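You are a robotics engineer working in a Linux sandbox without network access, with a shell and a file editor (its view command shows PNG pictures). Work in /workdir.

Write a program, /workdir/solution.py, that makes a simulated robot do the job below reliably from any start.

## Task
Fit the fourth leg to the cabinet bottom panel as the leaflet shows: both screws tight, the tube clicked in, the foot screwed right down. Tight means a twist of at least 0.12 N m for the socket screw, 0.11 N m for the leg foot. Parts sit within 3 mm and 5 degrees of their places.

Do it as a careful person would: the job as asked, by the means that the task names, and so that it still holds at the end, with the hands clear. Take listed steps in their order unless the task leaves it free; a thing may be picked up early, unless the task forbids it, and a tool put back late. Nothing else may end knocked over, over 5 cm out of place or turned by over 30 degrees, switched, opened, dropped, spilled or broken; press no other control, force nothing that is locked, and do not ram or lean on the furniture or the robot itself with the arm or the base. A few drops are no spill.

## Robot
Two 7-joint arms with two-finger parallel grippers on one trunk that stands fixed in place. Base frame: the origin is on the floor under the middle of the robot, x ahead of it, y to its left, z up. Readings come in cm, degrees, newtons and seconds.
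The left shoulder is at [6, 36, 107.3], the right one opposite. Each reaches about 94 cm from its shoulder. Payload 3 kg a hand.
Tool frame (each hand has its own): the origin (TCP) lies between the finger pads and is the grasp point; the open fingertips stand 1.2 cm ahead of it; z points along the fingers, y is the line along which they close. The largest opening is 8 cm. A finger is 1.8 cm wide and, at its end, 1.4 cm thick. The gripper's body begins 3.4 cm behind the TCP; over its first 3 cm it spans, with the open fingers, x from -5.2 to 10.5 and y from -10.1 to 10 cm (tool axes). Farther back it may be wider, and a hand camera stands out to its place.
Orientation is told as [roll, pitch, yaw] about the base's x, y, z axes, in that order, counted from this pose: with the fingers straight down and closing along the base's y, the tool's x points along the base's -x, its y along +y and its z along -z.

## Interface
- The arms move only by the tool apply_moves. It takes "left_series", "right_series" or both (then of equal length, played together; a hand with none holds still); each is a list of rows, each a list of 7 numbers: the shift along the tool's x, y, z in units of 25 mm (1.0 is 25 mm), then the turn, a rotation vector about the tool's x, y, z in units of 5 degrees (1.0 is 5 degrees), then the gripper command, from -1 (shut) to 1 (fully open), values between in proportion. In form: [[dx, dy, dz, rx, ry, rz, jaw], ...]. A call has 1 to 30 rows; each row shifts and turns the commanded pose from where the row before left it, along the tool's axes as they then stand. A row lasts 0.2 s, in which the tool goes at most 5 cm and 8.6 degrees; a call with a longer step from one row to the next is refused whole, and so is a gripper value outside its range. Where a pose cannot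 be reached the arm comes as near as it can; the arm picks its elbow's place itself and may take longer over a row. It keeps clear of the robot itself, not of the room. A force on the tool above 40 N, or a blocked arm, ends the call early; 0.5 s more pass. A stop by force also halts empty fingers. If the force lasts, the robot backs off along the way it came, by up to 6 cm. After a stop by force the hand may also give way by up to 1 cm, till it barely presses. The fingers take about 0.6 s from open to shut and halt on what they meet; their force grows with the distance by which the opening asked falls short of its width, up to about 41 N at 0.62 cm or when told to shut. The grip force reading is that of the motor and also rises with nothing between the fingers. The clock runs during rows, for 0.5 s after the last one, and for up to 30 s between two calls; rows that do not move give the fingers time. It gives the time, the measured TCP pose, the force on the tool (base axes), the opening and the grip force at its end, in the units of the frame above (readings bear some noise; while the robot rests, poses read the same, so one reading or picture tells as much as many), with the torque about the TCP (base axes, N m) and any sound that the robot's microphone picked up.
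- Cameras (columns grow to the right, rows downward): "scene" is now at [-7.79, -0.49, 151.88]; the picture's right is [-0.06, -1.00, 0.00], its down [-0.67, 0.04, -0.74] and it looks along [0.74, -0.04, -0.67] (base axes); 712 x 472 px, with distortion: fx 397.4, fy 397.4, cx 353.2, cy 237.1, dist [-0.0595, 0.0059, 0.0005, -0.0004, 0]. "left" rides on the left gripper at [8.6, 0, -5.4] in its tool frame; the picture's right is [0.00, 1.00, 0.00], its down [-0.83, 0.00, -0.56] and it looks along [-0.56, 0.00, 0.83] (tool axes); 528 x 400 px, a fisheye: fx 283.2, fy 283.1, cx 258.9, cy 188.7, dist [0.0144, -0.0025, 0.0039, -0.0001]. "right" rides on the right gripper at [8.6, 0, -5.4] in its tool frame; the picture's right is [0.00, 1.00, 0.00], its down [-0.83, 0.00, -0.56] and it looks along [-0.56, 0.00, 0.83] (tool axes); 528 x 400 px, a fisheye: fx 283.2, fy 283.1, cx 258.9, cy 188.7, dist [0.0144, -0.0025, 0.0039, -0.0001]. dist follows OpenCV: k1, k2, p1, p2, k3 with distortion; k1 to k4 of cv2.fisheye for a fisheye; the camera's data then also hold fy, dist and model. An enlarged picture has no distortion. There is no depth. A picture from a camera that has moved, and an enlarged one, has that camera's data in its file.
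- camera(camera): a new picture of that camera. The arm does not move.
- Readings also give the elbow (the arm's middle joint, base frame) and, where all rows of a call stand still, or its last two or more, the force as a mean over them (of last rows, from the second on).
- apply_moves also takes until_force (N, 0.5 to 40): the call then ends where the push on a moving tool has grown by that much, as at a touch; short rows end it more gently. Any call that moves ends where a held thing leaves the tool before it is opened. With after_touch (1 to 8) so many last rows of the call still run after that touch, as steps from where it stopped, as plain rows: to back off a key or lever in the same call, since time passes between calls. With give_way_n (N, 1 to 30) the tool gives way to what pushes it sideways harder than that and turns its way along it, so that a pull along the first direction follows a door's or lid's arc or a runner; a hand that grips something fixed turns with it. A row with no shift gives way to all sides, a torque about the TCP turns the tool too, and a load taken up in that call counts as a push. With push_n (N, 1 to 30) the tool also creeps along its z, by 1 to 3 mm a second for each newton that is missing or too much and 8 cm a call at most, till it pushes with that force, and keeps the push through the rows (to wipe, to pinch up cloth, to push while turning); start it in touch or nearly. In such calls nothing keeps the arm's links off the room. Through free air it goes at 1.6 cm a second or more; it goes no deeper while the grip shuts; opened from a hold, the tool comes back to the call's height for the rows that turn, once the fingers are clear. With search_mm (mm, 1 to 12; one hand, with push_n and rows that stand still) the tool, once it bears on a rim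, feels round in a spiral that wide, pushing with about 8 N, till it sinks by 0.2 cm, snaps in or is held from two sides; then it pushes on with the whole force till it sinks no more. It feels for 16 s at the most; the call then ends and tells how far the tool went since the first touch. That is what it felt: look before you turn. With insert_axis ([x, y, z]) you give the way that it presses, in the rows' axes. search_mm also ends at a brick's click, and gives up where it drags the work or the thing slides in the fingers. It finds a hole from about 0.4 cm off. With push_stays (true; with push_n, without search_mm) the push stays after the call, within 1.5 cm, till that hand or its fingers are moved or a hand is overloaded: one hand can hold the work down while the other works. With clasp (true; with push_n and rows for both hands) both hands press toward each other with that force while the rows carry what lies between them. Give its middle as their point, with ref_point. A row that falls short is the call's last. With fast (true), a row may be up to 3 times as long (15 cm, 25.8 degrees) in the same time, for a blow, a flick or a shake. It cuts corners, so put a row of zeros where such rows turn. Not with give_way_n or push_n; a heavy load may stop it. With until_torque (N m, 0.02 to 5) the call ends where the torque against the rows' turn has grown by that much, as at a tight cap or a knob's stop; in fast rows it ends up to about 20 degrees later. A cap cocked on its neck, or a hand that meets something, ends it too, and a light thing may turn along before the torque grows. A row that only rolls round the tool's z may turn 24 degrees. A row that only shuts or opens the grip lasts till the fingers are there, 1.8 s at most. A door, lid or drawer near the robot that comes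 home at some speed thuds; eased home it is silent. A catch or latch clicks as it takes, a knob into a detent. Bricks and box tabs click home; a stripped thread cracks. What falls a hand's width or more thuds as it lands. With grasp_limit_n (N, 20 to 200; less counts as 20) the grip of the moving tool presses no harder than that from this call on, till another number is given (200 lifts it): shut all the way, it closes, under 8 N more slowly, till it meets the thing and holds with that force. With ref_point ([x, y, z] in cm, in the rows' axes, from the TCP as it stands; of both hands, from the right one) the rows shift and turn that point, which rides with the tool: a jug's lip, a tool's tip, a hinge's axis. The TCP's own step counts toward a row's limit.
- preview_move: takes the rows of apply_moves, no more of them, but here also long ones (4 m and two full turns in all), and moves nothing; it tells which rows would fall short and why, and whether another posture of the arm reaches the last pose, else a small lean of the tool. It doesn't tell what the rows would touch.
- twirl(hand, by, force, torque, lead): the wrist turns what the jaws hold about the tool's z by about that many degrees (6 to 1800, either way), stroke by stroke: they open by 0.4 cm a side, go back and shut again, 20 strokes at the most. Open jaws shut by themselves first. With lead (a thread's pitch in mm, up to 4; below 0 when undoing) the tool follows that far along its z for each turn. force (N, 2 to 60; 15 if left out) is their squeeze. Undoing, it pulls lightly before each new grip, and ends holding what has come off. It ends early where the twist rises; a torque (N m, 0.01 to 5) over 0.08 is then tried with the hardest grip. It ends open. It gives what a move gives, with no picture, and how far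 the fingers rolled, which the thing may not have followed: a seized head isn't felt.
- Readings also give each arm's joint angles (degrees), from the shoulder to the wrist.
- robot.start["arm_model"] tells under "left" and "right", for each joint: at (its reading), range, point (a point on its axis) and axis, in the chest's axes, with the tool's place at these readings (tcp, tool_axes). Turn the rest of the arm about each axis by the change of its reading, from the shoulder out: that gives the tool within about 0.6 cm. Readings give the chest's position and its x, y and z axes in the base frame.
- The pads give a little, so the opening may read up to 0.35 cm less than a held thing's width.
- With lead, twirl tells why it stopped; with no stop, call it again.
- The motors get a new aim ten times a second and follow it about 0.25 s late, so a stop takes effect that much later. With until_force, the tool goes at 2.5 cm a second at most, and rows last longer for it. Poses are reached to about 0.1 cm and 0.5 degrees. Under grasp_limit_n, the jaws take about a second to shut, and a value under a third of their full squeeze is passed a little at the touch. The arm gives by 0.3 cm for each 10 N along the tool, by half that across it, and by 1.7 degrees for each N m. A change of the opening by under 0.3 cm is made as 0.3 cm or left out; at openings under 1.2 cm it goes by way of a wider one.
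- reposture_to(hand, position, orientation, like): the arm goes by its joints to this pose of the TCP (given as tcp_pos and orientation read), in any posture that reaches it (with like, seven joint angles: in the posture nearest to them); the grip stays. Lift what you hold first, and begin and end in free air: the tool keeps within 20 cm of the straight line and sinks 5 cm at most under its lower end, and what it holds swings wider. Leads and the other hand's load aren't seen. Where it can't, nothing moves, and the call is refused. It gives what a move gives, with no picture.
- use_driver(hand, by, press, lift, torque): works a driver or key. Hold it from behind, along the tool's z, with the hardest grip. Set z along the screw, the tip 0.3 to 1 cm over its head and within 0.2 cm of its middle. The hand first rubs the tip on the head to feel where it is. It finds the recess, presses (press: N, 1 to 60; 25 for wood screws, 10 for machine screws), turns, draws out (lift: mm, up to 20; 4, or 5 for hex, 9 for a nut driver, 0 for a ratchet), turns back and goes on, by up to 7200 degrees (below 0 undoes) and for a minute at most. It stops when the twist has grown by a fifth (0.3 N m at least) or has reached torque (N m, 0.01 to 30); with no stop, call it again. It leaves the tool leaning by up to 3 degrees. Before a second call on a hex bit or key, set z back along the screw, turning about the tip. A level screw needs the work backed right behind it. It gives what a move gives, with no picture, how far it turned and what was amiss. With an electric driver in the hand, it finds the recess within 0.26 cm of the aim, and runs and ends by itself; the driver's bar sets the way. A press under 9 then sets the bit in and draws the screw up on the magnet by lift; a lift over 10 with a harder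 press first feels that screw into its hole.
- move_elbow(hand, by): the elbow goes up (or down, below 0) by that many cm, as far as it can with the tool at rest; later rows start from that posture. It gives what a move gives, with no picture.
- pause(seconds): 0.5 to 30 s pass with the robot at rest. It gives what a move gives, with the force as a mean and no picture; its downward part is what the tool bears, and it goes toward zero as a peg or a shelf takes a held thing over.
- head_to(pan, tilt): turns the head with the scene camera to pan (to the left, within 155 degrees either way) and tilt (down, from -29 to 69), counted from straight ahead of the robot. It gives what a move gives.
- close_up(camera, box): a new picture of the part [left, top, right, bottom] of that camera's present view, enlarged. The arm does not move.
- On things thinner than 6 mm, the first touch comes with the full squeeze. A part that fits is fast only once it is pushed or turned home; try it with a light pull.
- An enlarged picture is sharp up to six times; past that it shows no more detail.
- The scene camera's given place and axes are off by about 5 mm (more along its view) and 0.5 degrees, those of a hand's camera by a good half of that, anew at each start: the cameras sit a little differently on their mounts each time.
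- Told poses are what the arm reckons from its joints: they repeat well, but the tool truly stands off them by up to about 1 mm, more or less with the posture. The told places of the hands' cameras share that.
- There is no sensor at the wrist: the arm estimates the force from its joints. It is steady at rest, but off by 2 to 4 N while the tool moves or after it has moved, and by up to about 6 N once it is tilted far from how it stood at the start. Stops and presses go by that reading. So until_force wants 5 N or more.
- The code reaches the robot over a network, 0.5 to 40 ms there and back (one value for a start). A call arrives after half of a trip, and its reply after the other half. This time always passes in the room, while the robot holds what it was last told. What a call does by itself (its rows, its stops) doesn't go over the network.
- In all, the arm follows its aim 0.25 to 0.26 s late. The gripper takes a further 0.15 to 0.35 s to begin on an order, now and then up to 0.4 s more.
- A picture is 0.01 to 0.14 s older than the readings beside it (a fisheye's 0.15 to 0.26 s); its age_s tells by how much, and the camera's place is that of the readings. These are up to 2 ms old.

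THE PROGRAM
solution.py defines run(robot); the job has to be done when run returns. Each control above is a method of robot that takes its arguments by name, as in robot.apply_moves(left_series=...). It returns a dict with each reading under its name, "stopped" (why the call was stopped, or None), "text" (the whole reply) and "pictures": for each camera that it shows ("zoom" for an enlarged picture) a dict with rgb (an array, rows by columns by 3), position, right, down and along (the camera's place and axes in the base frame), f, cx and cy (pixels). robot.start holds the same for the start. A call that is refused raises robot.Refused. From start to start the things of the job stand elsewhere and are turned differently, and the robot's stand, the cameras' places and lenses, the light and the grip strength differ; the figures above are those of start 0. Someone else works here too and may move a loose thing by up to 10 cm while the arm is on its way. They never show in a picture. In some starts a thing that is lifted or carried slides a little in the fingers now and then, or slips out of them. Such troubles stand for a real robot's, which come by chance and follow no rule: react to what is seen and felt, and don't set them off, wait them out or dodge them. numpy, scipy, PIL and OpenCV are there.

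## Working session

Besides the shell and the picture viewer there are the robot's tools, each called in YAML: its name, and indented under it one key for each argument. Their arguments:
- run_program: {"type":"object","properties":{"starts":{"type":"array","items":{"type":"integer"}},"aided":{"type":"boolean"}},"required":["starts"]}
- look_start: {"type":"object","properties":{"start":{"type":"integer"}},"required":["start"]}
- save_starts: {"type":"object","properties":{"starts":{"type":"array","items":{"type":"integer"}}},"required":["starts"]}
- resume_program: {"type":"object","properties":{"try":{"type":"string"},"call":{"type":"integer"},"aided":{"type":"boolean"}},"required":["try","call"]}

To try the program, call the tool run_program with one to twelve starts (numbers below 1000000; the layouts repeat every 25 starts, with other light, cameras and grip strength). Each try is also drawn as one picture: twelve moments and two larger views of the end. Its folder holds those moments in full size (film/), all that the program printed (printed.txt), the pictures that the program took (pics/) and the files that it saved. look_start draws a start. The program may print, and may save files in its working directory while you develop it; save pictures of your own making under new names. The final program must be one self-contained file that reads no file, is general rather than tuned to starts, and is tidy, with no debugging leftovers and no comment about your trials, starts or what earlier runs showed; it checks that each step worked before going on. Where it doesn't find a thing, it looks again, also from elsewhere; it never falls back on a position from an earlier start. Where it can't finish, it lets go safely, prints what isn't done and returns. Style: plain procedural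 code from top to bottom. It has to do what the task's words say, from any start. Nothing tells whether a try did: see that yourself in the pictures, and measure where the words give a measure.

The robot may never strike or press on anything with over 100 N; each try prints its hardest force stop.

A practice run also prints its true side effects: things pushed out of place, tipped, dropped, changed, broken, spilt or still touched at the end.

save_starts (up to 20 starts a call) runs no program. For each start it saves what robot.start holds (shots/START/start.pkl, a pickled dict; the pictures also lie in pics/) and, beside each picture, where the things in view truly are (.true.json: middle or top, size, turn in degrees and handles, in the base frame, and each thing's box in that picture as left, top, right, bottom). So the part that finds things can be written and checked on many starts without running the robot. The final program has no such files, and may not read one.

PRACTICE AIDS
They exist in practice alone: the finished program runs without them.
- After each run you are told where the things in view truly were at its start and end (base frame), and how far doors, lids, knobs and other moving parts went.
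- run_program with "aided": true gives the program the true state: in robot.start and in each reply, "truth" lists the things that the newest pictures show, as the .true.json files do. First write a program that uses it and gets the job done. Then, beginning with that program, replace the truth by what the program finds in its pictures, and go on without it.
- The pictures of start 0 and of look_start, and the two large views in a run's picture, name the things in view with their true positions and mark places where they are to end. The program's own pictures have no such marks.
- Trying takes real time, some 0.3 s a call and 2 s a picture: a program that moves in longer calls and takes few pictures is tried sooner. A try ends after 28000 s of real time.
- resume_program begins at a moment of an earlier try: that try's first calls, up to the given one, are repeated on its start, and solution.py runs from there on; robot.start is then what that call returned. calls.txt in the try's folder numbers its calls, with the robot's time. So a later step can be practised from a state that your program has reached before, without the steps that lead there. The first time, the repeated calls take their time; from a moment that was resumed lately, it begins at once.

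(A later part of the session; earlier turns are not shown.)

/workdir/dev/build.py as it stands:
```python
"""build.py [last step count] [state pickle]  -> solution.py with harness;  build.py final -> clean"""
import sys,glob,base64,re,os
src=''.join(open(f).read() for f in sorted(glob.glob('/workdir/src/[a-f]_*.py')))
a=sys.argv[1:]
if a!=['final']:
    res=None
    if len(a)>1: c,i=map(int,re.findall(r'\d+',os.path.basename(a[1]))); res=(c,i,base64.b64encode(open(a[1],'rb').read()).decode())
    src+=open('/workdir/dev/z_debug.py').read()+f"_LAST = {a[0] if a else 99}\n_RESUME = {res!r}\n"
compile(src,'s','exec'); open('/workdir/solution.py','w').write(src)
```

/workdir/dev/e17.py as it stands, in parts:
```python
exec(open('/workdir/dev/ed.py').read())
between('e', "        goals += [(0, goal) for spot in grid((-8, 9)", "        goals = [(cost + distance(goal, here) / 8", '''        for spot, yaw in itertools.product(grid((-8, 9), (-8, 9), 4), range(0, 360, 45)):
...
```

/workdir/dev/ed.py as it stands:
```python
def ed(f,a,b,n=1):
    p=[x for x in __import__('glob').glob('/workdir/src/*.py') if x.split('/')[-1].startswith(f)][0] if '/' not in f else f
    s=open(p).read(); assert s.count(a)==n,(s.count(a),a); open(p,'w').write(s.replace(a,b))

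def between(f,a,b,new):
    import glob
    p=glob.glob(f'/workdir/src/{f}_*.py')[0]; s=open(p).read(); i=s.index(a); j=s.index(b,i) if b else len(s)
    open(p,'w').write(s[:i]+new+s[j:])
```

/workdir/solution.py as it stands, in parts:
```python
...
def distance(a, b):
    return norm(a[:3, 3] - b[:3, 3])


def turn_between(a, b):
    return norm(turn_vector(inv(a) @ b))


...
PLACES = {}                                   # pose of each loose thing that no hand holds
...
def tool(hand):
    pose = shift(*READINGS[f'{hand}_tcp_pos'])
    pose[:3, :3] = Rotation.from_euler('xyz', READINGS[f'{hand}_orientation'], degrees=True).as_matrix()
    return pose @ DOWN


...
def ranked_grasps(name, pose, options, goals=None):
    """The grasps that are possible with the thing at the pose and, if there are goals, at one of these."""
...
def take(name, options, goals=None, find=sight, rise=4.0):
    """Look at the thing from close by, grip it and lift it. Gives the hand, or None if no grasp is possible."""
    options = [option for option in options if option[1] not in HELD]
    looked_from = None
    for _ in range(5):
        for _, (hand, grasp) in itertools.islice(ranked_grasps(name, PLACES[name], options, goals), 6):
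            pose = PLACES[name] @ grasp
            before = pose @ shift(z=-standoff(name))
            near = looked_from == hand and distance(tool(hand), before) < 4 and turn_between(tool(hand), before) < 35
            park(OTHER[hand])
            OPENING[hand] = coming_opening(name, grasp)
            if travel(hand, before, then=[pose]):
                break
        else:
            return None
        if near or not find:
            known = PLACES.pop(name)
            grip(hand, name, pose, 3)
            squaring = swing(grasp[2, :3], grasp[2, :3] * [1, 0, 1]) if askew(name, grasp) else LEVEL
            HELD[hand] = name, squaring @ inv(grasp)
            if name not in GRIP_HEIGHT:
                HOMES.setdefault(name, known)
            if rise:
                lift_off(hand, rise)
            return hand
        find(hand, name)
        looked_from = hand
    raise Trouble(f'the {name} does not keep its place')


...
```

View /workdir/runs/077_start1019/film.png

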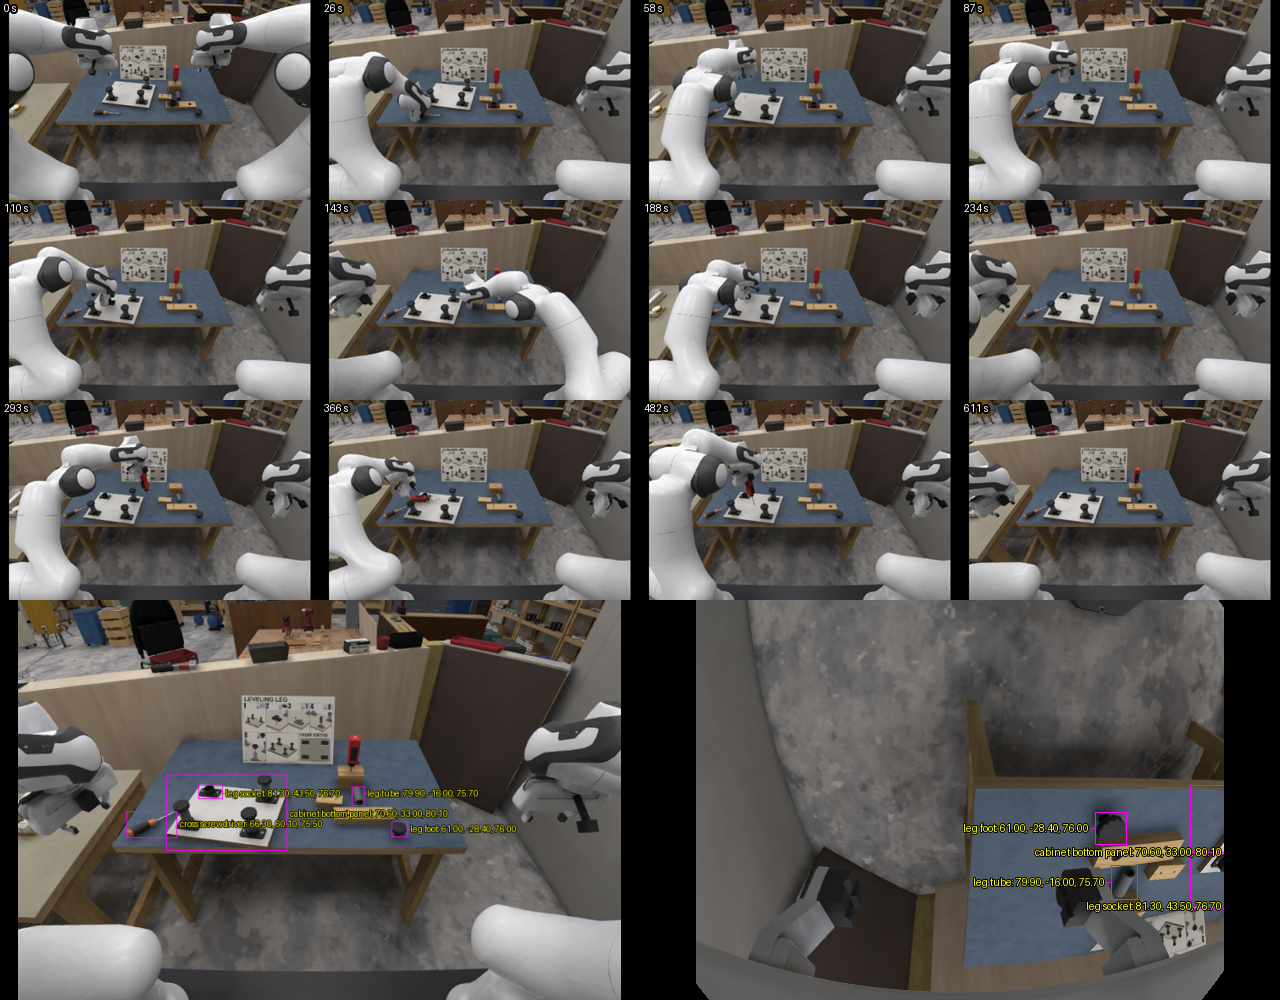

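```bash
cd /workdir; cat > /tmp/e3.py <<'E'
exec(open('/workdir/dev/ed.py').read())
ed('e', '''    for _ in range(5):
        for _, (hand, grasp) in itertools.islice(ranked_grasps(name, PLACES[name], options, goals), 6):''', '''    for looks in range(5):
        for _, (hand, grasp) in itertools.islice(ranked_grasps(name, PLACES[name], options, goals), 6):''')
ed('e', '''            near = looked_from == hand and distance(tool(hand), before) < 4 and turn_between(tool(hand), before) < 35
''', '''            near = distance(tool(hand), before) < 4 and turn_between(tool(hand), before) < 35
''')
ed('e', '''        if near or not find:
''', '''        # The best grasp may change with each look, so after three looks it need not be the one last looked from.
        if not find or looked_from == hand and (near or looks > 2):
''')
E
python3 /tmp/e3.py; python3 dev/build.py final; cp solution.py dev/final_078.py; cp -r src dev/src_078; awk '{ if (length($0)>135) print FILENAME": "FNR }' solution.py; python3 -c "import ast;ast.parse(open('solution.py').read())"; python3 -m pyflakes solution.py 2>&1 | head
```

```text
python3.13: No module named pyflakes
```

run_program:
  starts: [1024,1025,1026,1027,1028,1029,1030,1031,1032,1033,1034,1035]

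```text
start 1024: the program ran to its end; ended at 970 s after 968 calls; force stops 0; side effects: none; picture: runs/078_start1024/film.png
truly, at the start (base frame, cm): cabinet bottom panel middle [83.5, 20.3, 80.1], turned -80.0 degrees; leg socket middle [64.4, -14.2, 77.8], turned -76.0 degrees; socket screw middle [76.8, -5.5, 77.2], turned 79.0 degrees; socket screw middle [75.9, -10.4, 77.2], turned 79.0 degrees; leg tube middle [88.8, -32.9, 75.7], turned -37.0 degrees; leg foot middle [65.2, -34.4, 76.0], turned -151.0 degrees; leg parts block middle [65.9, -20.0, 75.5], turned -76.0 degrees; electric cross screwdriver middle [89.4, -19.0, 89.9], turned -90.0 degrees; way bar (green end pushed in: it drives in; red: o middle [88.9, -19.0, 84.8], slid to 0.5 (shut -0.5, open 0.5); screw block middle [76.4, -7.9, 75.5], turned -101.0 degrees; electric cross screwdriver shaft middle [89.5, -19.0, 79.5], turned to 0.0 degrees (shut 0.0, open 360.0); cross screwdriver middle [59.4, 29.7, 75.5], turned -94.0 degrees; tool block middle [89.5, -19.0, 77.5], turned -90.0 degrees
truly, at the end (base frame, cm): cabinet bottom panel middle [83.7, 19.9, 80.1], turned -79.0 degrees; leg socket middle [77.1, 6.4, 76.7], turned -80.0 degrees; socket screw middle [91.4, -12.5, 74.4], turned 49.0 degrees; socket screw middle [76.4, 9.7, 76.9], turned 176.0 degrees; leg tube middle [88.8, -32.9, 75.7], turned -37.0 degrees; leg foot middle [65.2, -34.4, 76.0], turned -151.0 degrees; cross screwdriver middle [59.4, 29.7, 75.5], turned -94.0 degrees
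truly, parts that move: way bar (green end pushed in: it drives in; red: o slides from -5 (shut) to 5 (open) mm: 5 at the start, 5 to 5 on the way, 5 at the end; electric cross screwdriver shaft turns from 0 (shut) to 360 (open) degrees: 0 at the start, 0 to 0 on the way, 0 at the end
Trouble: the screw block slipped out of the right hand
Trouble: the screw does not go in
Trouble: a screw is not to be found
Trouble: a screw is not to be found
Trouble: a screw is not to be found
Trouble: a screw is not to be found
Not done: stand the screws in their holes; drive the screws; click the tube in; stand the foot on its thread; screw the foot down

start 1025: the program ran to its end; ended at 815 s after 520 calls; force stops 0; side effects: none; picture: runs/078_start1025/film.png
truly, at the start (base frame, cm): cabinet bottom panel middle [84.4, 20.8, 80.1], turned -82.0 degrees; leg socket middle [64.5, -19.5, 77.8], turned -91.0 degrees; socket screw middle [73.1, -15.9, 77.2], turned 121.0 degrees; socket screw middle [75.7, -20.2, 77.2], turned 121.0 degrees; leg tube middle [88.7, -39.9, 75.7], turned 27.0 degrees; leg foot middle [64.3, -39.0, 75.9], turned -167.0 degrees; cross screwdriver middle [63.6, 10.7, 75.5], turned -87.0 degrees; leg parts block middle [64.4, -25.5, 75.5], turned -91.0 degrees; screw block middle [74.4, -18.1, 75.5], turned -59.0 degrees; electric cross screwdriver middle [89.4, -24.0, 89.9], turned -90.0 degrees; way bar (green end pushed in: it drives in; red: o middle [88.9, -24.0, 84.8], slid to 0.5 (shut -0.5, open 0.5)
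truly, at the end (base frame, cm): cabinet bottom panel middle [84.5, 20.5, 80.1], turned -82.0 degrees; leg socket middle [77.3, 7.4, 76.7], turned -82.0 degrees; socket screw middle [77.7, 4.1, 75.7], turned 158.0 degrees; socket screw middle [76.8, 10.6, 75.7], turned 159.0 degrees; leg tube middle [77.3, 7.4, 80.2], turned -71.0 degrees; leg foot middle [77.3, 7.4, 84.2], turned 154.0 degrees
truly, parts that move: way bar (green end pushed in: it drives in; red: o slides from -5 (shut) to 5 (open) mm: 5 at the start, 5 to 5 on the way, 5 at the end; electric cross screwdriver shaft turns from 0 (shut) to 360 (open) degrees: 0 at the start, -5319.8 to 0 on the way, -5319.8 at the end
Trouble: the screw block slipped out of the right hand
Trouble: the left hand did not get hold of the foot
Trouble: the foot slipped out of the right hand
The leg is fitted.

start 1026: the program ran to its end; ended at 757 s after 437 calls; force stops 0; side effects: none; picture: runs/078_start1026/film.png
truly, at the start (base frame, cm): cabinet bottom panel middle [80.4, 17.1, 80.1], turned -91.0 degrees; leg socket middle [66.2, -14.6, 77.8], turned -95.0 degrees; socket screw middle [78.2, -16.0, 77.2], turned 65.0 degrees; socket screw middle [76.2, -20.5, 77.2], turned 65.0 degrees; leg tube middle [90.0, -36.8, 75.7], turned 115.0 degrees; leg foot middle [75.0, -36.9, 76.0], turned -101.0 degrees; leg parts block middle [65.7, -20.6, 75.5], turned -95.0 degrees; cross screwdriver middle [59.4, 25.7, 75.5], turned -85.0 degrees; screw block middle [77.2, -18.2, 75.5], turned -115.0 degrees; electric cross screwdriver middle [89.4, -19.0, 89.9], turned -90.0 degrees; way bar (green end pushed in: it drives in; red: o middle [88.9, -19.0, 84.8], slid to 0.5 (shut -0.5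, open 0.5); electric cross screwdriver shaft middle [89.5, -19.0, 79.5], turned to 0.0 degrees (shut 0.0, open 360.0); tool block middle [89.5, -19.0, 77.5], turned -90.0 degrees
truly, at the end (base frame, cm): cabinet bottom panel middle [80.5, 17.2, 80.1], turned -91.0 degrees; leg socket middle [71.3, 5.4, 76.7], turned -91.0 degrees; socket screw middle [71.1, 2.1, 75.7], turned -32.0 degrees; socket screw middle [71.3, 8.7, 75.7], turned -38.0 degrees; leg tube middle [71.3, 5.4, 80.2], turned -18.0 degrees; leg foot middle [71.3, 5.4, 84.2], turned -104.0 degrees; cross screwdriver middle [59.4, 25.7, 75.5], turned -85.0 degrees
truly, parts that move: way bar (green end pushed in: it drives in; red: o slides from -5 (shut) to 5 (open) mm: 5 at the start, 5 to 5 on the way, 5 at the end; electric cross screwdriver shaft turns from 0 (shut) to 360 (open) degrees: 0 at the start, -4938 to 0 on the way, -4938 at the end
Trouble: the right hand did not get hold of the foot
The leg is fitted.

start 1027: the program ran to its end; ended at 766 s after 462 calls; force stops 0; side effects: none; picture: runs/078_start1027/film.png
truly, at the start (base frame, cm): cabinet bottom panel middle [84.5, 25.4, 80.1], turned 92.0 degrees; leg socket middle [70.3, -22.9, 77.8], turned -91.0 degrees; socket screw middle [70.2, -6.0, 77.2], turned 75.0 degrees; socket screw middle [68.9, -10.8, 77.2], turned 75.0 degrees; leg tube middle [79.9, -19.9, 75.7], turned -36.0 degrees; leg foot middle [61.9, -32.6, 76.0], turned -15.0 degrees; electric cross screwdriver middle [89.4, -24.0, 89.9], turned -90.0 degrees; leg parts block middle [70.2, -28.9, 75.5], turned -91.0 degrees; way bar (green end pushed in: it drives in; red: o middle [88.9, -24.0, 84.8], slid to 0.5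 (shut -0.5, open 0.5); cross screwdriver middle [63.5, 11.4, 75.5], turned -99.0 degrees; screw block middle [69.5, -8.4, 75.5], turned -105.0 degrees; electric cross screwdriver shaft middle [89.5, -24.0, 79.5], turned to 0.0 degrees (shut 0.0, open 360.0); tool block middle [89.5, -24.0, 77.5], turned -90.0 degrees
truly, at the end (base frame, cm): cabinet bottom panel middle [84.7, 25.4, 80.1], turned 91.0 degrees; leg socket middle [93.5, 37.7, 76.7], turned -89.0 degrees; socket screw middle [93.4, 40.9, 75.7], turned 149.0 degrees; socket screw middle [93.5, 34.3, 75.7], turned 150.0 degrees; leg tube middle [93.5, 37.7, 80.2], turned -132.0 degrees; leg foot middle [93.5, 37.7, 84.2], turned -13.0 degrees
truly, parts that move: way bar (green end pushed in: it drives in; red: o slides from -5 (shut) to 5 (open) mm: 5 at the start, 5 to 5 on the way, 5 at the end; electric cross screwdriver shaft turns from 0 (shut) to 360 (open) degrees: 0 at the start, -4807.7 to 0 on the way, -4807.7 at the end
Trouble: the right hand finds no place to go to
Trouble: the right hand finds no place to go to
The leg is fitted.

start 1028: the program ran to its end; ended at 355 s after 298 calls; force stops 0; side effects: none; picture: runs/078_start1028/film.png
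truly, at the start (base frame, cm): cabinet bottom panel middle [84.2, 28.2, 80.1], turned -79.0 degrees; leg socket middle [68.2, -6.1, 77.8], turned -88.0 degrees; socket screw middle [78.6, 2.3, 77.2], turned 81.0 degrees; socket screw middle [77.8, -2.6, 77.2], turned 81.0 degrees; leg tube middle [76.7, -30.9, 75.7], turned 144.0 degrees; leg foot middle [59.1, -22.8, 76.0], turned -114.0 degrees; leg parts block middle [68.4, -12.1, 75.5], turned -88.0 degrees; electric cross screwdriver middle [89.4, -14.0, 89.9], turned -90.0 degrees; way bar (green end pushed in: it drives in; red: o middle [88.9, -14.0, 84.8], slid to 0.5 (shut -0.5, open 0.5); cross screwdriver middle [61.1, 25.5, 75.5], turned -99.0 degrees; electric cross screwdriver shaft middle [89.5, -14.0, 79.5], turned to 0.0 degrees (shut 0.0, open 360.0); tool block middle [89.5, -14.0, 77.5], turned -90.0 degrees; screw block middle [78.2, -0.1, 75.5], turned -99.0 degrees
truly, at the end (base frame, cm): cabinet bottom panel middle [84.3, 28.2, 80.1], turned -79.0 degrees; leg socket middle [77.6, 14.8, 76.7], turned -79.0 degrees; socket screw middle [77.0, 18.0, 76.9], turned 142.0 degrees; socket screw middle [87.3, 8.1, 74.4], turned -53.0 degrees; leg tube middle [76.7, -30.9, 75.7], turned 144.0 degrees; leg foot middle [59.1, -22.8, 76.0], turned -114.0 degrees
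truly, parts that move: way bar (green end pushed in: it drives in; red: o slides from -5 (shut) to 5 (open) mm: 5 at the start, 5 to 5 on the way, 5 at the end; electric cross screwdriver shaft turns from 0 (shut) to 360 (open) degrees: 0 at the start, 0 to 0 on the way, 0 at the end
Trouble: the screw block slipped out of the right hand
Trouble: no hand can move the screw
Trouble: no hand can move the screw
Trouble: no hand can move the screw
Trouble: the left hand did not get hold of the screw
Trouble: no hand can move the screw
Not done: stand the screws in their holes; drive the screws; click the tube in; stand the foot on its thread; screw the foot down

start 1029: the program ran to its end; ended at 686 s after 409 calls; force stops 0; side effects: none; picture: runs/078_start1029/film.png
truly, at the start (base frame, cm): cabinet bottom panel middle [84.6, 28.5, 80.1], turned -83.0 degrees; leg socket middle [68.3, -10.3, 77.8], turned -89.0 degrees; socket screw middle [77.4, -0.2, 77.2], turned 87.0 degrees; socket screw middle [77.2, -5.2, 77.2], turned 87.0 degrees; leg tube middle [85.7, -25.7, 75.7], turned -127.0 degrees; leg foot middle [59.5, -24.4, 76.0], turned -19.0 degrees; cross screwdriver middle [62.1, 17.7, 75.5], turned -84.0 degrees; leg parts block middle [68.5, -16.3, 75.5], turned -89.0 degrees; electric cross screwdriver middle [89.4, -14.0, 89.9], turned -90.0 degrees; way bar (green end pushed in: it drives in; red: o middle [88.9, -14.0, 84.8], slid to 0.5 (shut -0.5, open 0.5); screw block middle [77.3, -2.7, 75.5], turned -93.0 degrees; electric cross screwdriver shaft middle [89.5, -14.0, 79.5], turned to 0.0 degrees (shut 0.0, open 360.0)
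truly, at the end (base frame, cm): cabinet bottom panel middle [84.6, 28.5, 80.1], turned -83.0 degrees; leg socket middle [77.1, 15.4, 76.7], turned -83.0 degrees; socket screw middle [77.6, 12.2, 75.7], turned 154.0 degrees; socket screw middle [76.7, 18.7, 75.7], turned 140.0 degrees; leg tube middle [77.1, 15.4, 80.2], turned -118.0 degrees; leg foot middle [77.1, 15.4, 84.2], turned -10.0 degrees
truly, parts that move: way bar (green end pushed in: it drives in; red: o slides from -5 (shut) to 5 (open) mm: 5 at the start, 5 to 5 on the way, 5 at the end; electric cross screwdriver shaft turns from 0 (shut) to 360 (open) degrees: 0 at the start, -5067 to 0 on the way, -5067 at the end
The leg is fitted.

start 1030: the program ran to its end; ended at 651 s after 397 calls; force stops 0; side effects: none; picture: runs/078_start1030/film.png
truly, at the start (base frame, cm): cabinet bottom panel middle [83.3, 30.8, 80.1], turned -93.0 degrees; leg socket middle [68.1, -6.0, 77.8], turned -98.0 degrees; socket screw middle [76.9, -5.0, 77.2], turned 116.0 degrees; socket screw middle [79.0, -9.5, 77.2], turned 116.0 degrees; leg tube middle [80.1, -23.1, 75.7], turned 156.0 degrees; leg foot middle [67.6, -26.8, 76.0], turned 48.0 degrees; electric cross screwdriver middle [89.4, -14.0, 89.9], turned -90.0 degrees; leg parts block middle [67.3, -11.9, 75.5], turned -98.0 degrees; cross screwdriver middle [62.7, 31.4, 75.5], turned -95.0 degrees; way bar (green end pushed in: it drives in; red: o middle [88.9, -14.0, 84.8], slid to 0.5 (shut -0.5, open 0.5); screw block middle [78.0, -7.2, 75.5], turned -64.0 degrees; electric cross screwdriver shaft middle [89.5, -14.0, 79.5], turned to 0.0 degrees (shut 0.0, open 360.0); tool block middle [89.5, -14.0, 77.5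], turned -90.0 degrees
truly, at the end (base frame, cm): cabinet bottom panel middle [83.3, 30.8, 80.1], turned -93.0 degrees; leg socket middle [73.8, 19.2, 76.7], turned -93.0 degrees; socket screw middle [73.6, 16.0, 75.7], turned 133.0 degrees; socket screw middle [73.9, 22.5, 75.7], turned 142.0 degrees; leg tube middle [73.8, 19.2, 80.2], turned -26.0 degrees; leg foot middle [73.8, 19.2, 84.2], turned 50.0 degrees; cross screwdriver middle [62.7, 31.4, 75.5], turned -95.0 degrees
truly, parts that move: way bar (green end pushed in: it drives in; red: o slides from -5 (shut) to 5 (open) mm: 5 at the start, 5 to 5 on the way, 5 at the end; electric cross screwdriver shaft turns from 0 (shut) to 360 (open) degrees: 0 at the start, -4772.2 to 0 on the way, -4772.2 at the end
Trouble: the tube has been moved
The leg is fitted.

start 1031: the program ran to its end; ended at 758 s after 476 calls; force stops 0; side effects: none; picture: runs/078_start1031/film.png
truly, at the start (base frame, cm): cabinet bottom panel middle [82.6, 27.8, 80.1], turned -93.0 degrees; leg socket middle [67.7, -5.8, 77.8], turned -86.0 degrees; socket screw middle [78.1, 0.7, 77.2], turned 78.0 degrees; socket screw middle [77.1, -4.2, 77.2], turned 78.0 degrees; leg tube middle [81.3, -19.5, 75.7], turned -110.0 degrees; leg foot middle [60.0, -18.1, 76.0], turned -94.0 degrees; cross screwdriver middle [60.8, 42.8, 75.5], turned -101.0 degrees; leg parts block middle [68.1, -11.8, 75.5], turned -86.0 degrees; electric cross screwdriver middle [89.4, -9.0, 89.9], turned -90.0 degrees; way bar (green end pushed in: it drives in; red: o middle [88.9, -9.0, 84.8], slid to 0.5 (shut -0.5, open 0.5); screw block middle [77.6, -1.7, 75.5], turned -102.0 degrees; electric cross screwdriver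 shaft middle [89.5, -9.0, 79.5], turned to 0.0 degrees (shut 0.0, open 360.0); tool block middle [89.5, -9.0, 77.5], turned -90.0 degrees
truly, at the end (base frame, cm): cabinet bottom panel middle [82.7, 27.8, 80.1], turned -92.0 degrees; leg socket middle [73.2, 16.2, 76.7], turned -93.0 degrees; socket screw middle [73.1, 12.9, 75.7], turned 126.0 degrees; socket screw middle [73.4, 19.5, 75.7], turned 148.0 degrees; leg tube middle [73.2, 16.2, 80.2], turned -65.0 degrees; leg foot middle [73.2, 16.2, 84.2], turned -130.0 degrees; cross screwdriver middle [60.8, 42.8, 75.5], turned -101.0 degrees
truly, parts that move: way bar (green end pushed in: it drives in; red: o slides from -5 (shut) to 5 (open) mm: 5 at the start, 5 to 5 on the way, 5 at the end; electric cross screwdriver shaft turns from 0 (shut) to 360 (open) degrees: 0 at the start, -5157.7 to 0 on the way, -5157.7 at the end
Trouble: the left hand did not get hold of the foot
Trouble: the foot had to be pushed into the open
The leg is fitted.

start 1032: the program ran to its end; ended at 683 s after 402 calls; force stops 0; side effects: none; picture: runs/078_start1032/film.png
truly, at the start (base frame, cm): cabinet bottom panel middle [83.2, 34.4, 80.1], turned -94.0 degrees; leg socket middle [64.3, 2.2, 77.8], turned -75.0 degrees; socket screw middle [80.8, 6.7, 77.2], turned 66.0 degrees; socket screw middle [78.8, 2.1, 77.2], turned 66.0 degrees; leg tube middle [80.6, -8.1, 75.7], turned -63.0 degrees; leg foot middle [65.7, -18.0, 75.8], turned 180.0 degrees; cross screwdriver middle [62.2, 43.6, 75.5], turned -81.0 degrees
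truly, at the end (base frame, cm): cabinet bottom panel middle [83.3, 34.4, 80.1], turned -94.0 degrees; leg socket middle [73.5, 23.0, 76.7], turned -94.0 degrees; socket screw middle [73.7, 26.3, 75.7], turned -170.0 degrees; leg tube middle [73.5, 23.0, 80.2], turned -81.0 degrees; leg foot middle [73.5, 23.0, 84.2], turned -145.0 degrees; cross screwdriver middle [62.2, 43.6, 75.5], turned -81.0 degrees
truly, parts that move: way bar (green end pushed in: it drives in; red: o slides from -5 (shut) to 5 (open) mm: 5 at the start, 5 to 5 on the way, 5 at the end; electric cross screwdriver shaft turns from 0 (shut) to 360 (open) degrees: 0 at the start, -4981.6 to 0 on the way, -4981.6 at the end
The leg is fitted.

start 1033: the program ran to its end; ended at 679 s after 406 calls; force stops 0; side effects: none; picture: runs/078_start1033/film.png
truly, at the start (base frame, cm): cabinet bottom panel middle [85.6, 28.6, 80.1], turned -86.0 degrees; leg socket middle [62.5, -2.7, 77.8], turned -73.0 degrees; socket screw middle [80.0, -3.5, 77.2], turned 94.0 degrees; socket screw middle [80.3, -8.5, 77.2], turned 94.0 degrees; leg tube middle [81.1, -19.2, 75.7], turned -68.0 degrees; leg foot middle [61.6, -26.0, 76.0], turned -26.0 degrees; leg parts block middle [64.2, -8.5, 75.5], turned -73.0 degrees; electric cross screwdriver middle [89.4, -14.0, 89.9], turned -90.0 degrees; way bar (green end pushed in: it drives in; red: o middle [88.9, -14.0, 84.8], slid to 0.5 (shut -0.5, open 0.5); cross screwdriver middle [64.3, 36.6, 75.5], turned -76.0 degrees; screw block middle [80.2, -6.0, 75.5], turned -86.0 degrees; electric cross screwdriver shaft middle [89.5, -14.0, 79.5], turned to 0.0 degrees (shut 0.0, open 360.0); tool block middle [89.5, -14.0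, 77.5], turned -90.0 degrees
truly, at the end (base frame, cm): cabinet bottom panel middle [85.5, 28.6, 80.1], turned -86.0 degrees; leg socket middle [77.3, 16.0, 76.7], turned 94.0 degrees; socket screw middle [77.6, 12.7, 75.7], turned 154.0 degrees; socket screw middle [77.1, 19.3, 75.7], turned 155.0 degrees; leg tube middle [77.3, 16.0, 80.2], turned -174.0 degrees; leg foot middle [77.3, 16.0, 84.2], turned -18.0 degrees; cross screwdriver middle [64.3, 36.6, 75.5], turned -76.0 degrees
truly, parts that move: way bar (green end pushed in: it drives in; red: o slides from -5 (shut) to 5 (open) mm: 5 at the start, 5 to 5 on the way, 5 at the end; electric cross screwdriver shaft turns from 0 (shut) to 360 (open) degrees: 0 at the start, -4973.9 to 0 on the way, -4973.9 at the end
The leg is fitted.

start 1034: the program ran to its end; ended at 799 s after 475 calls; force stops 0; side effects: none; picture: runs/078_start1034/film.png
truly, at the start (base frame, cm): cabinet bottom panel middle [82.6, 17.6, 80.1], turned 82.0 degrees; leg socket middle [72.5, -11.8, 77.8], turned -100.0 degrees; socket screw middle [81.1, -7.5, 77.2], turned 87.0 degrees; socket screw middle [80.8, -12.5, 77.2], turned 87.0 degrees; leg tube middle [77.9, -22.0, 75.7], turned -53.0 degrees; leg foot middle [60.4, -17.6, 76.0], turned 50.0 degrees; cross screwdriver middle [61.0, 28.4, 75.5], turned -98.0 degrees; electric cross screwdriver middle [89.4, -14.0, 89.9], turned -90.0 degrees; leg parts block middle [71.4, -17.7, 75.5], turned -100.0 degrees; way bar (green end pushed in: it drives in; red: o middle [88.9, -14.0, 84.8], slid to 0.5 (shut -0.5, open 0.5); screw block middle [80.9, -10.0, 75.5], turned -93.0 degrees; electric cross screwdriver shaft middle [89.5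, -14.0, 79.5], turned to 0.0 degrees (shut 0.0, open 360.0); tool block middle [89.5, -14.0, 77.5], turned -90.0 degrees
truly, at the end (base frame, cm): cabinet bottom panel middle [83.2, 17.1, 80.1], turned 81.0 degrees; leg socket middle [94.1, 27.5, 76.7], turned -99.0 degrees; socket screw middle [94.6, 30.8, 75.7], turned -8.0 degrees; socket screw middle [93.5, 24.3, 75.7], turned 106.0 degrees; leg tube middle [94.1, 27.5, 80.2], turned -135.0 degrees; leg foot middle [94.1, 27.5, 84.2], turned 53.0 degrees; cross screwdriver middle [61.1, 28.9, 75.5], turned -98.0 degrees
truly, parts that move: way bar (green end pushed in: it drives in; red: o slides from -5 (shut) to 5 (open) mm: 5 at the start, 5 to 5 on the way, 5 at the end; electric cross screwdriver shaft turns from 0 (shut) to 360 (open) degrees: 0 at the start, -4746 to 0 on the way, -4746 at the end
The leg is fitted.

start 1035: the program ran to its end; ended at 626 s after 389 calls; force stops 0; side effects: none; picture: runs/078_start1035/film.png
truly, at the start (base frame, cm): cabinet bottom panel middle [84.1, 32.5, 80.1], turned -88.0 degrees; leg socket middle [67.9, -5.1, 77.8], turned -95.0 degrees; socket screw middle [78.2, 0.7, 77.2], turned 82.0 degrees; socket screw middle [77.5, -4.3, 77.2], turned 82.0 degrees; leg tube middle [81.2, -27.5, 75.7], turned -17.0 degrees; leg foot middle [72.3, -15.9, 75.8], turned -34.0 degrees; leg parts block middle [67.4, -11.1, 75.5], turned -95.0 degrees; cross screwdriver middle [60.6, 26.7, 75.5], turned -87.0 degrees; electric cross screwdriver middle [89.4, -9.0, 89.9], turned -90.0 degrees; way bar (green end pushed in: it drives in; red: o middle [88.9, -9.0, 84.8], slid to 0.5 (shut -0.5, open 0.5); screw block middle [77.8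, -1.8, 75.5], turned -98.0 degrees; tool block middle [89.5, -9.0, 77.5], turned -90.0 degrees
truly, at the end (base frame, cm): cabinet bottom panel middle [84.2, 32.5, 80.1], turned -88.0 degrees; leg socket middle [75.5, 20.3, 76.7], turned -88.0 degrees; leg tube middle [75.5, 20.3, 80.2], turned -129.0 degrees; leg foot middle [75.5, 20.3, 84.2], turned -33.0 degrees; cross screwdriver middle [60.6, 26.7, 75.5], turned -87.0 degrees
truly, parts that move: way bar (green end pushed in: it drives in; red: o slides from -5 (shut) to 5 (open) mm: 5 at the start, 5 to 5 on the way, 5 at the end; electric cross screwdriver shaft turns from 0 (shut) to 360 (open) degrees: 0 at the start, -5070.3 to 0 on the way, -5070.3 at the end
The leg is fitted.
```

View /workdir/runs/078_start1028/film.png

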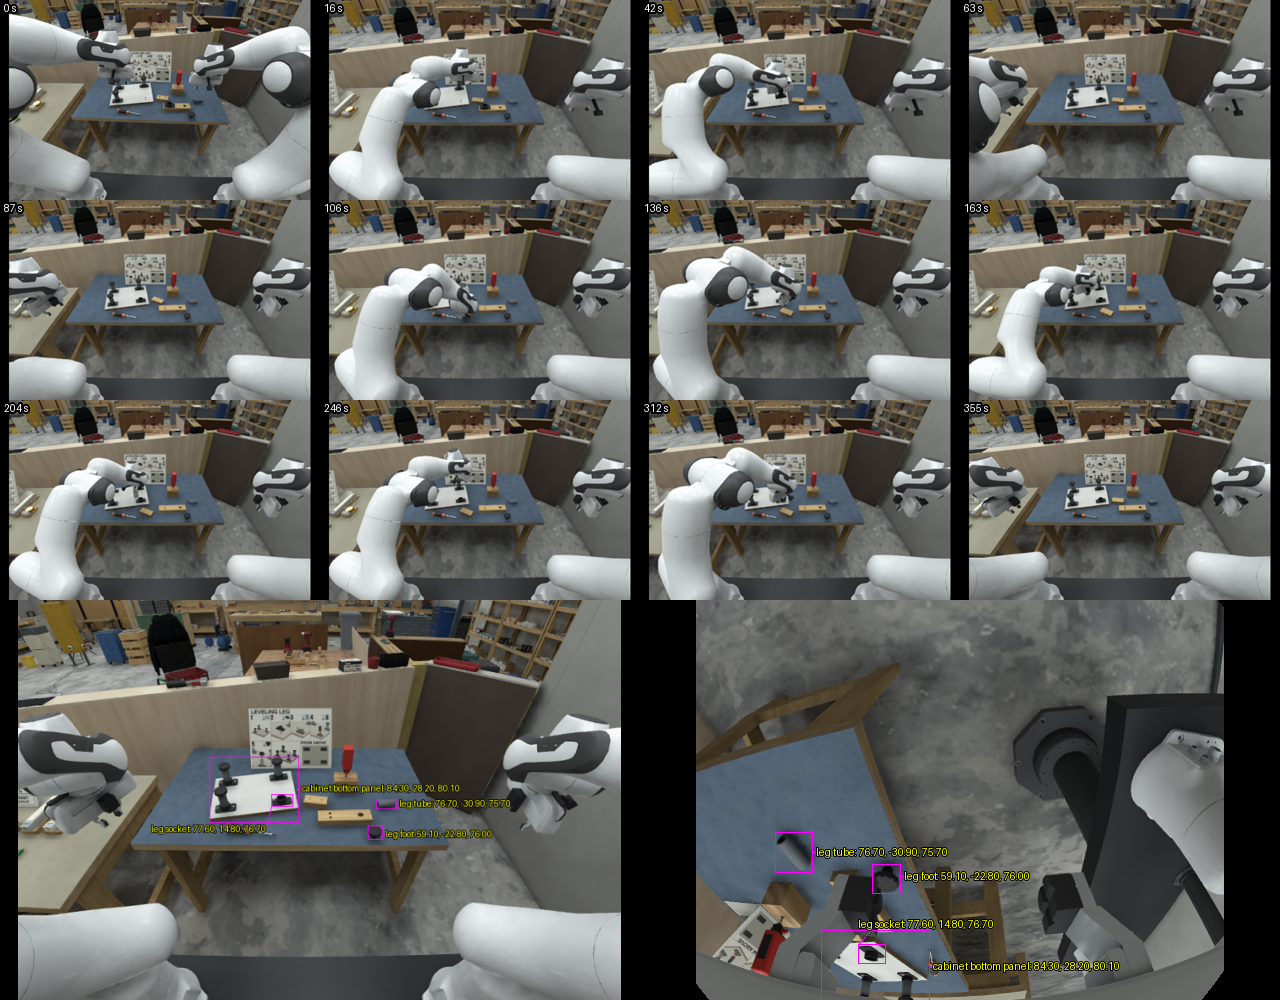

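View /workdir/runs/078_start1024/film.png

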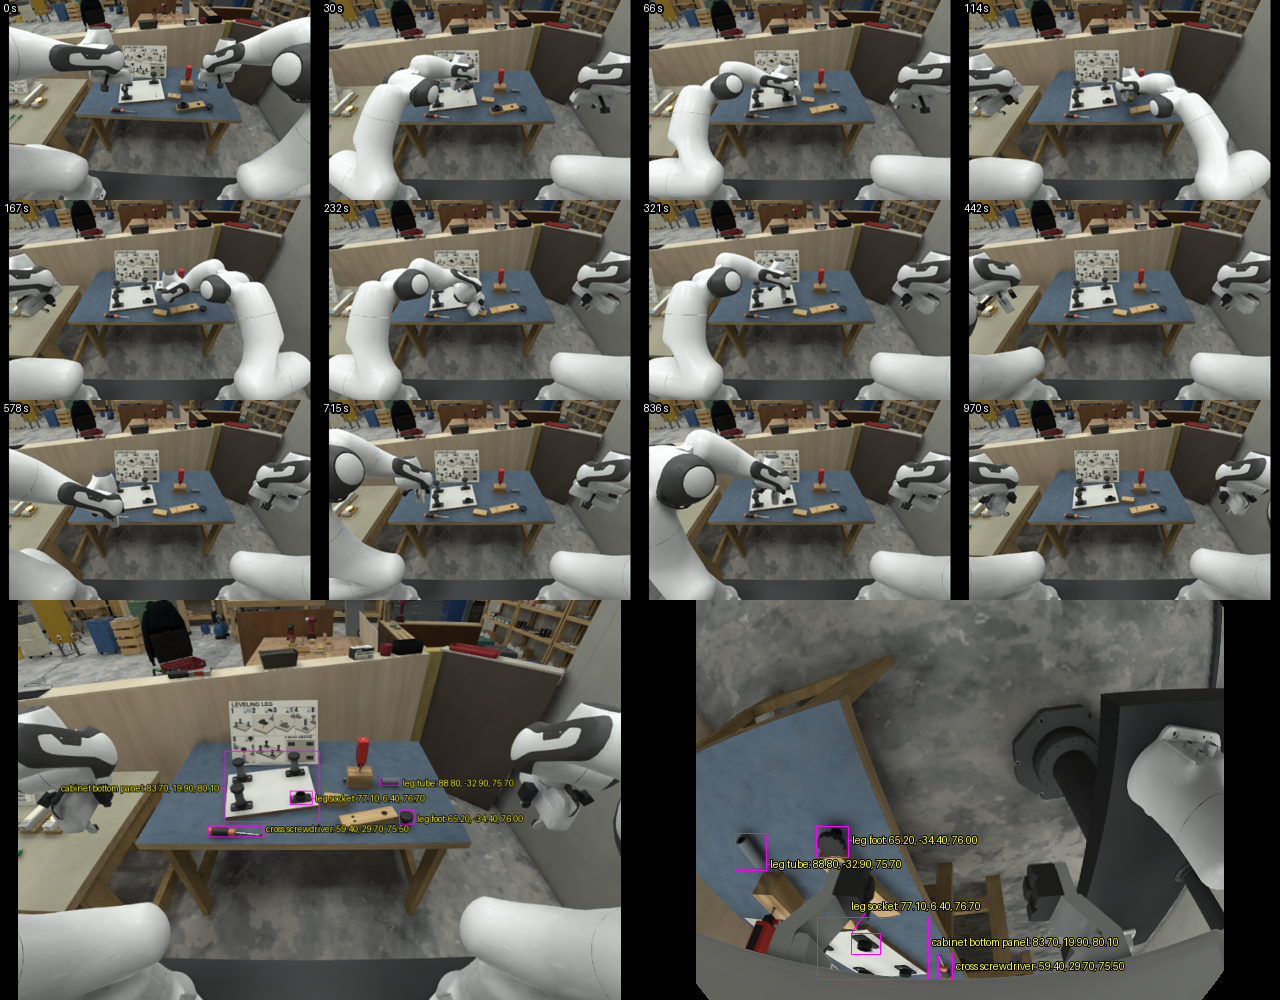

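```bash
cd /workdir; for d in runs/0[3-7][0-9]_*; do if grep -q "screw block slipped" $d/printed.txt 2>/dev/null; then inj=$(grep -c INJECTED $d/log.txt 2>/dev/null); echo "$d inj=$inj $(grep -h 'screw block slipped' $d/printed.txt | head -1 | cut -c1-70) || $(tail -1 $d/printed.txt | cut -c1-60)"; fi; done; ls -d runs/0[3-7][0-9]_* | wc -l; cat runs/0[3-7][0-9]_*/printed.txt | grep -o "the [a-z ]* slipped out of the [a-z]*" | sort | uniq -c; ls runs/078_start1028/pics | grep zoom.png | tr '\n' ' '; ls runs/078_start1024/pics | grep zoom.png | cut -c1-4| tr '\n' ' '
```

```text
runs/037_start133 inj=0 [82] Trouble: the screw block slipped out of the right hand || [166] The leg is fitted.
runs/042_start138 inj=1 [81] Trouble: the screw block slipped out of the right hand || [374] Not done: drive the screws; put the driver back; click
runs/044_start155 inj=0 [168] Trouble: the screw block slipped out of the right hand || [486] Not done: stand the foot on its thread; screw the foot
runs/062_start184 inj=0 [96] Trouble: the screw block slipped out of the right hand || [556] The leg is fitted.
runs/062_start190 inj=0 [174] Trouble: the screw block slipped out of the right hand || [696] The leg is fitted.
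runs/065_start1011 inj= Trouble: the screw block slipped out of the right hand || The leg is fitted.
runs/067_start1010 inj=0 [63] Trouble: the screw block slipped out of the left hand || [661] The leg is fitted.
runs/067_start212 inj=0 [67] Trouble: the screw block slipped out of the right hand || [406] The leg is fitted.
runs/068_start225 inj=0 [85] Trouble: the screw block slipped out of the right hand || [641] Not done: stand the screws in their holes; drive the s
runs/075_start253 inj=0 [153] Trouble: the screw block slipped out of the right hand || [439] The leg is fitted.
runs/075_start259 inj=0 [108] Trouble: the screw block slipped out of the right hand || [582] The leg is fitted.
runs/076_start1012 inj= Trouble: the screw block slipped out of the right hand || The leg is fitted.
runs/078_start1024 inj= Trouble: the screw block slipped out of the right hand || Not done: stand the screws in their holes; drive the screws;
runs/078_start1025 inj= Trouble: the screw block slipped out of the right hand || The leg is fitted.
runs/078_start1028 inj= Trouble: the screw block slipped out of the right hand || Not done: stand the screws in their holes; drive the screws;
210
      5 the driver slipped out of the left
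      3 the driver slipped out of the right
     16 the foot slipped out of the left
     15 the foot slipped out of the right
      2 the parts block slipped out of the right
      1 the screw block slipped out of the left
     15 the screw block slipped out of the right
     48 the screw slipped out of the left
      7 the screwdriver slipped out of the left
      4 the screwdriver slipped out of the right
     23 the socket slipped out of the left
      5 the tube slipped out of the left
     28 the tube slipped out of the right
007_zoom.png 012_zoom.png 017_zoom.png 021_zoom.png 026_zoom.png 030_zoom.png 035_zoom.png 047_zoom.png 051_zoom.png 069_zoom.png 084_zoom.png 090_zoom.png 108_zoom.png 113_zoom.png 117_zoom.png 122_zoom.png 127_zoom.png 131_zoom.png 136_zoom.png 140_zoom.png 145_zoom.png 149_zoom.png 163_zoom.png 167_zoom.png 178_zoom.png 190_zoom.png 195_zoom.png 209_zoom.png 213_zoom.png 217_zoom.png 221_zoom.png 226_zoom.png 228_zoom.png 232_zoom.png 236_zoom.png 241_zoom.png 245_zoom.png 249_zoom.png 254_zoom.png 258_zoom.png 263_zoom.png 267_zoom.png 271_zoom.png 275_zoom.png 280_zoom.png 286_zoom.png 296_zoom.png 300_zoom.png 305_zoom.png 309_zoom.png 313_zoom.png 320_zoom.png 007_ 013_ 017_ 032_ 036_ 041_ 046_ 050_ 055_ 068_ 072_ 090_ 1014 1025 106_ 111_ 133_ 137_ 141_ 148_ 153_ 174_ 178_ 182_ 196_ 200_ 245_ 249_ 253_ 265_ 269_ 296_ 308_ 312_ 327_ 331_ 335_ 339_ 343_ 347_ 352_ 356_ 360_ 364_ 368_ 372_ 377_ 381_ 383_ 387_ 391_ 393_ 397_ 402_ 406_ 410_ 414_ 416_ 420_ 425_ 429_ 433_ 437_ 441_ 445_ 448_ 452_ 456_ 460_ 464_ 468_ 472_ 479_ 485_ 489_ 493_ 501_ 505_ 509_ 513_ 517_ 522_ 526_ 530_ 534_ 538_ 540_ 544_ 548_ 550_ 555_ 559_ 561_ 565_ 569_ 573_ 575_ 579_ 583_ 588_ 592_ 596_ 600_ 604_ 608_ 612_ 616_ 620_ 625_ 629_ 633_ 637_ 641_ 647_ 653_ 658_ 662_ 668_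 672_ 676_ 680_ 684_ 689_ 691_ 695_ 699_ 703_ 707_ 711_ 715_ 719_ 724_ 728_ 732_ 736_ 740_ 744_ 748_ 752_ 756_ 760_ 764_ 769_ 773_ 777_ 781_ 785_ 789_ 793_ 799_ 806_ 810_ 814_ 821_ 824_ 828_ 832_ 836_ 840_ 845_ 849_ 853_ 855_ 859_ 863_ 867_ 871_ 873_ 877_ 881_ 885_ 890_ 894_ 898_ 902_ 906_ 910_ 914_ 918_ 922_ 926_ 930_ 932_ 936_ 941_ 945_ 949_ 953_ 955_ 959_ 965_ 971_ 975_ 979_ 981_ 985_ 992_ 996_ 
```

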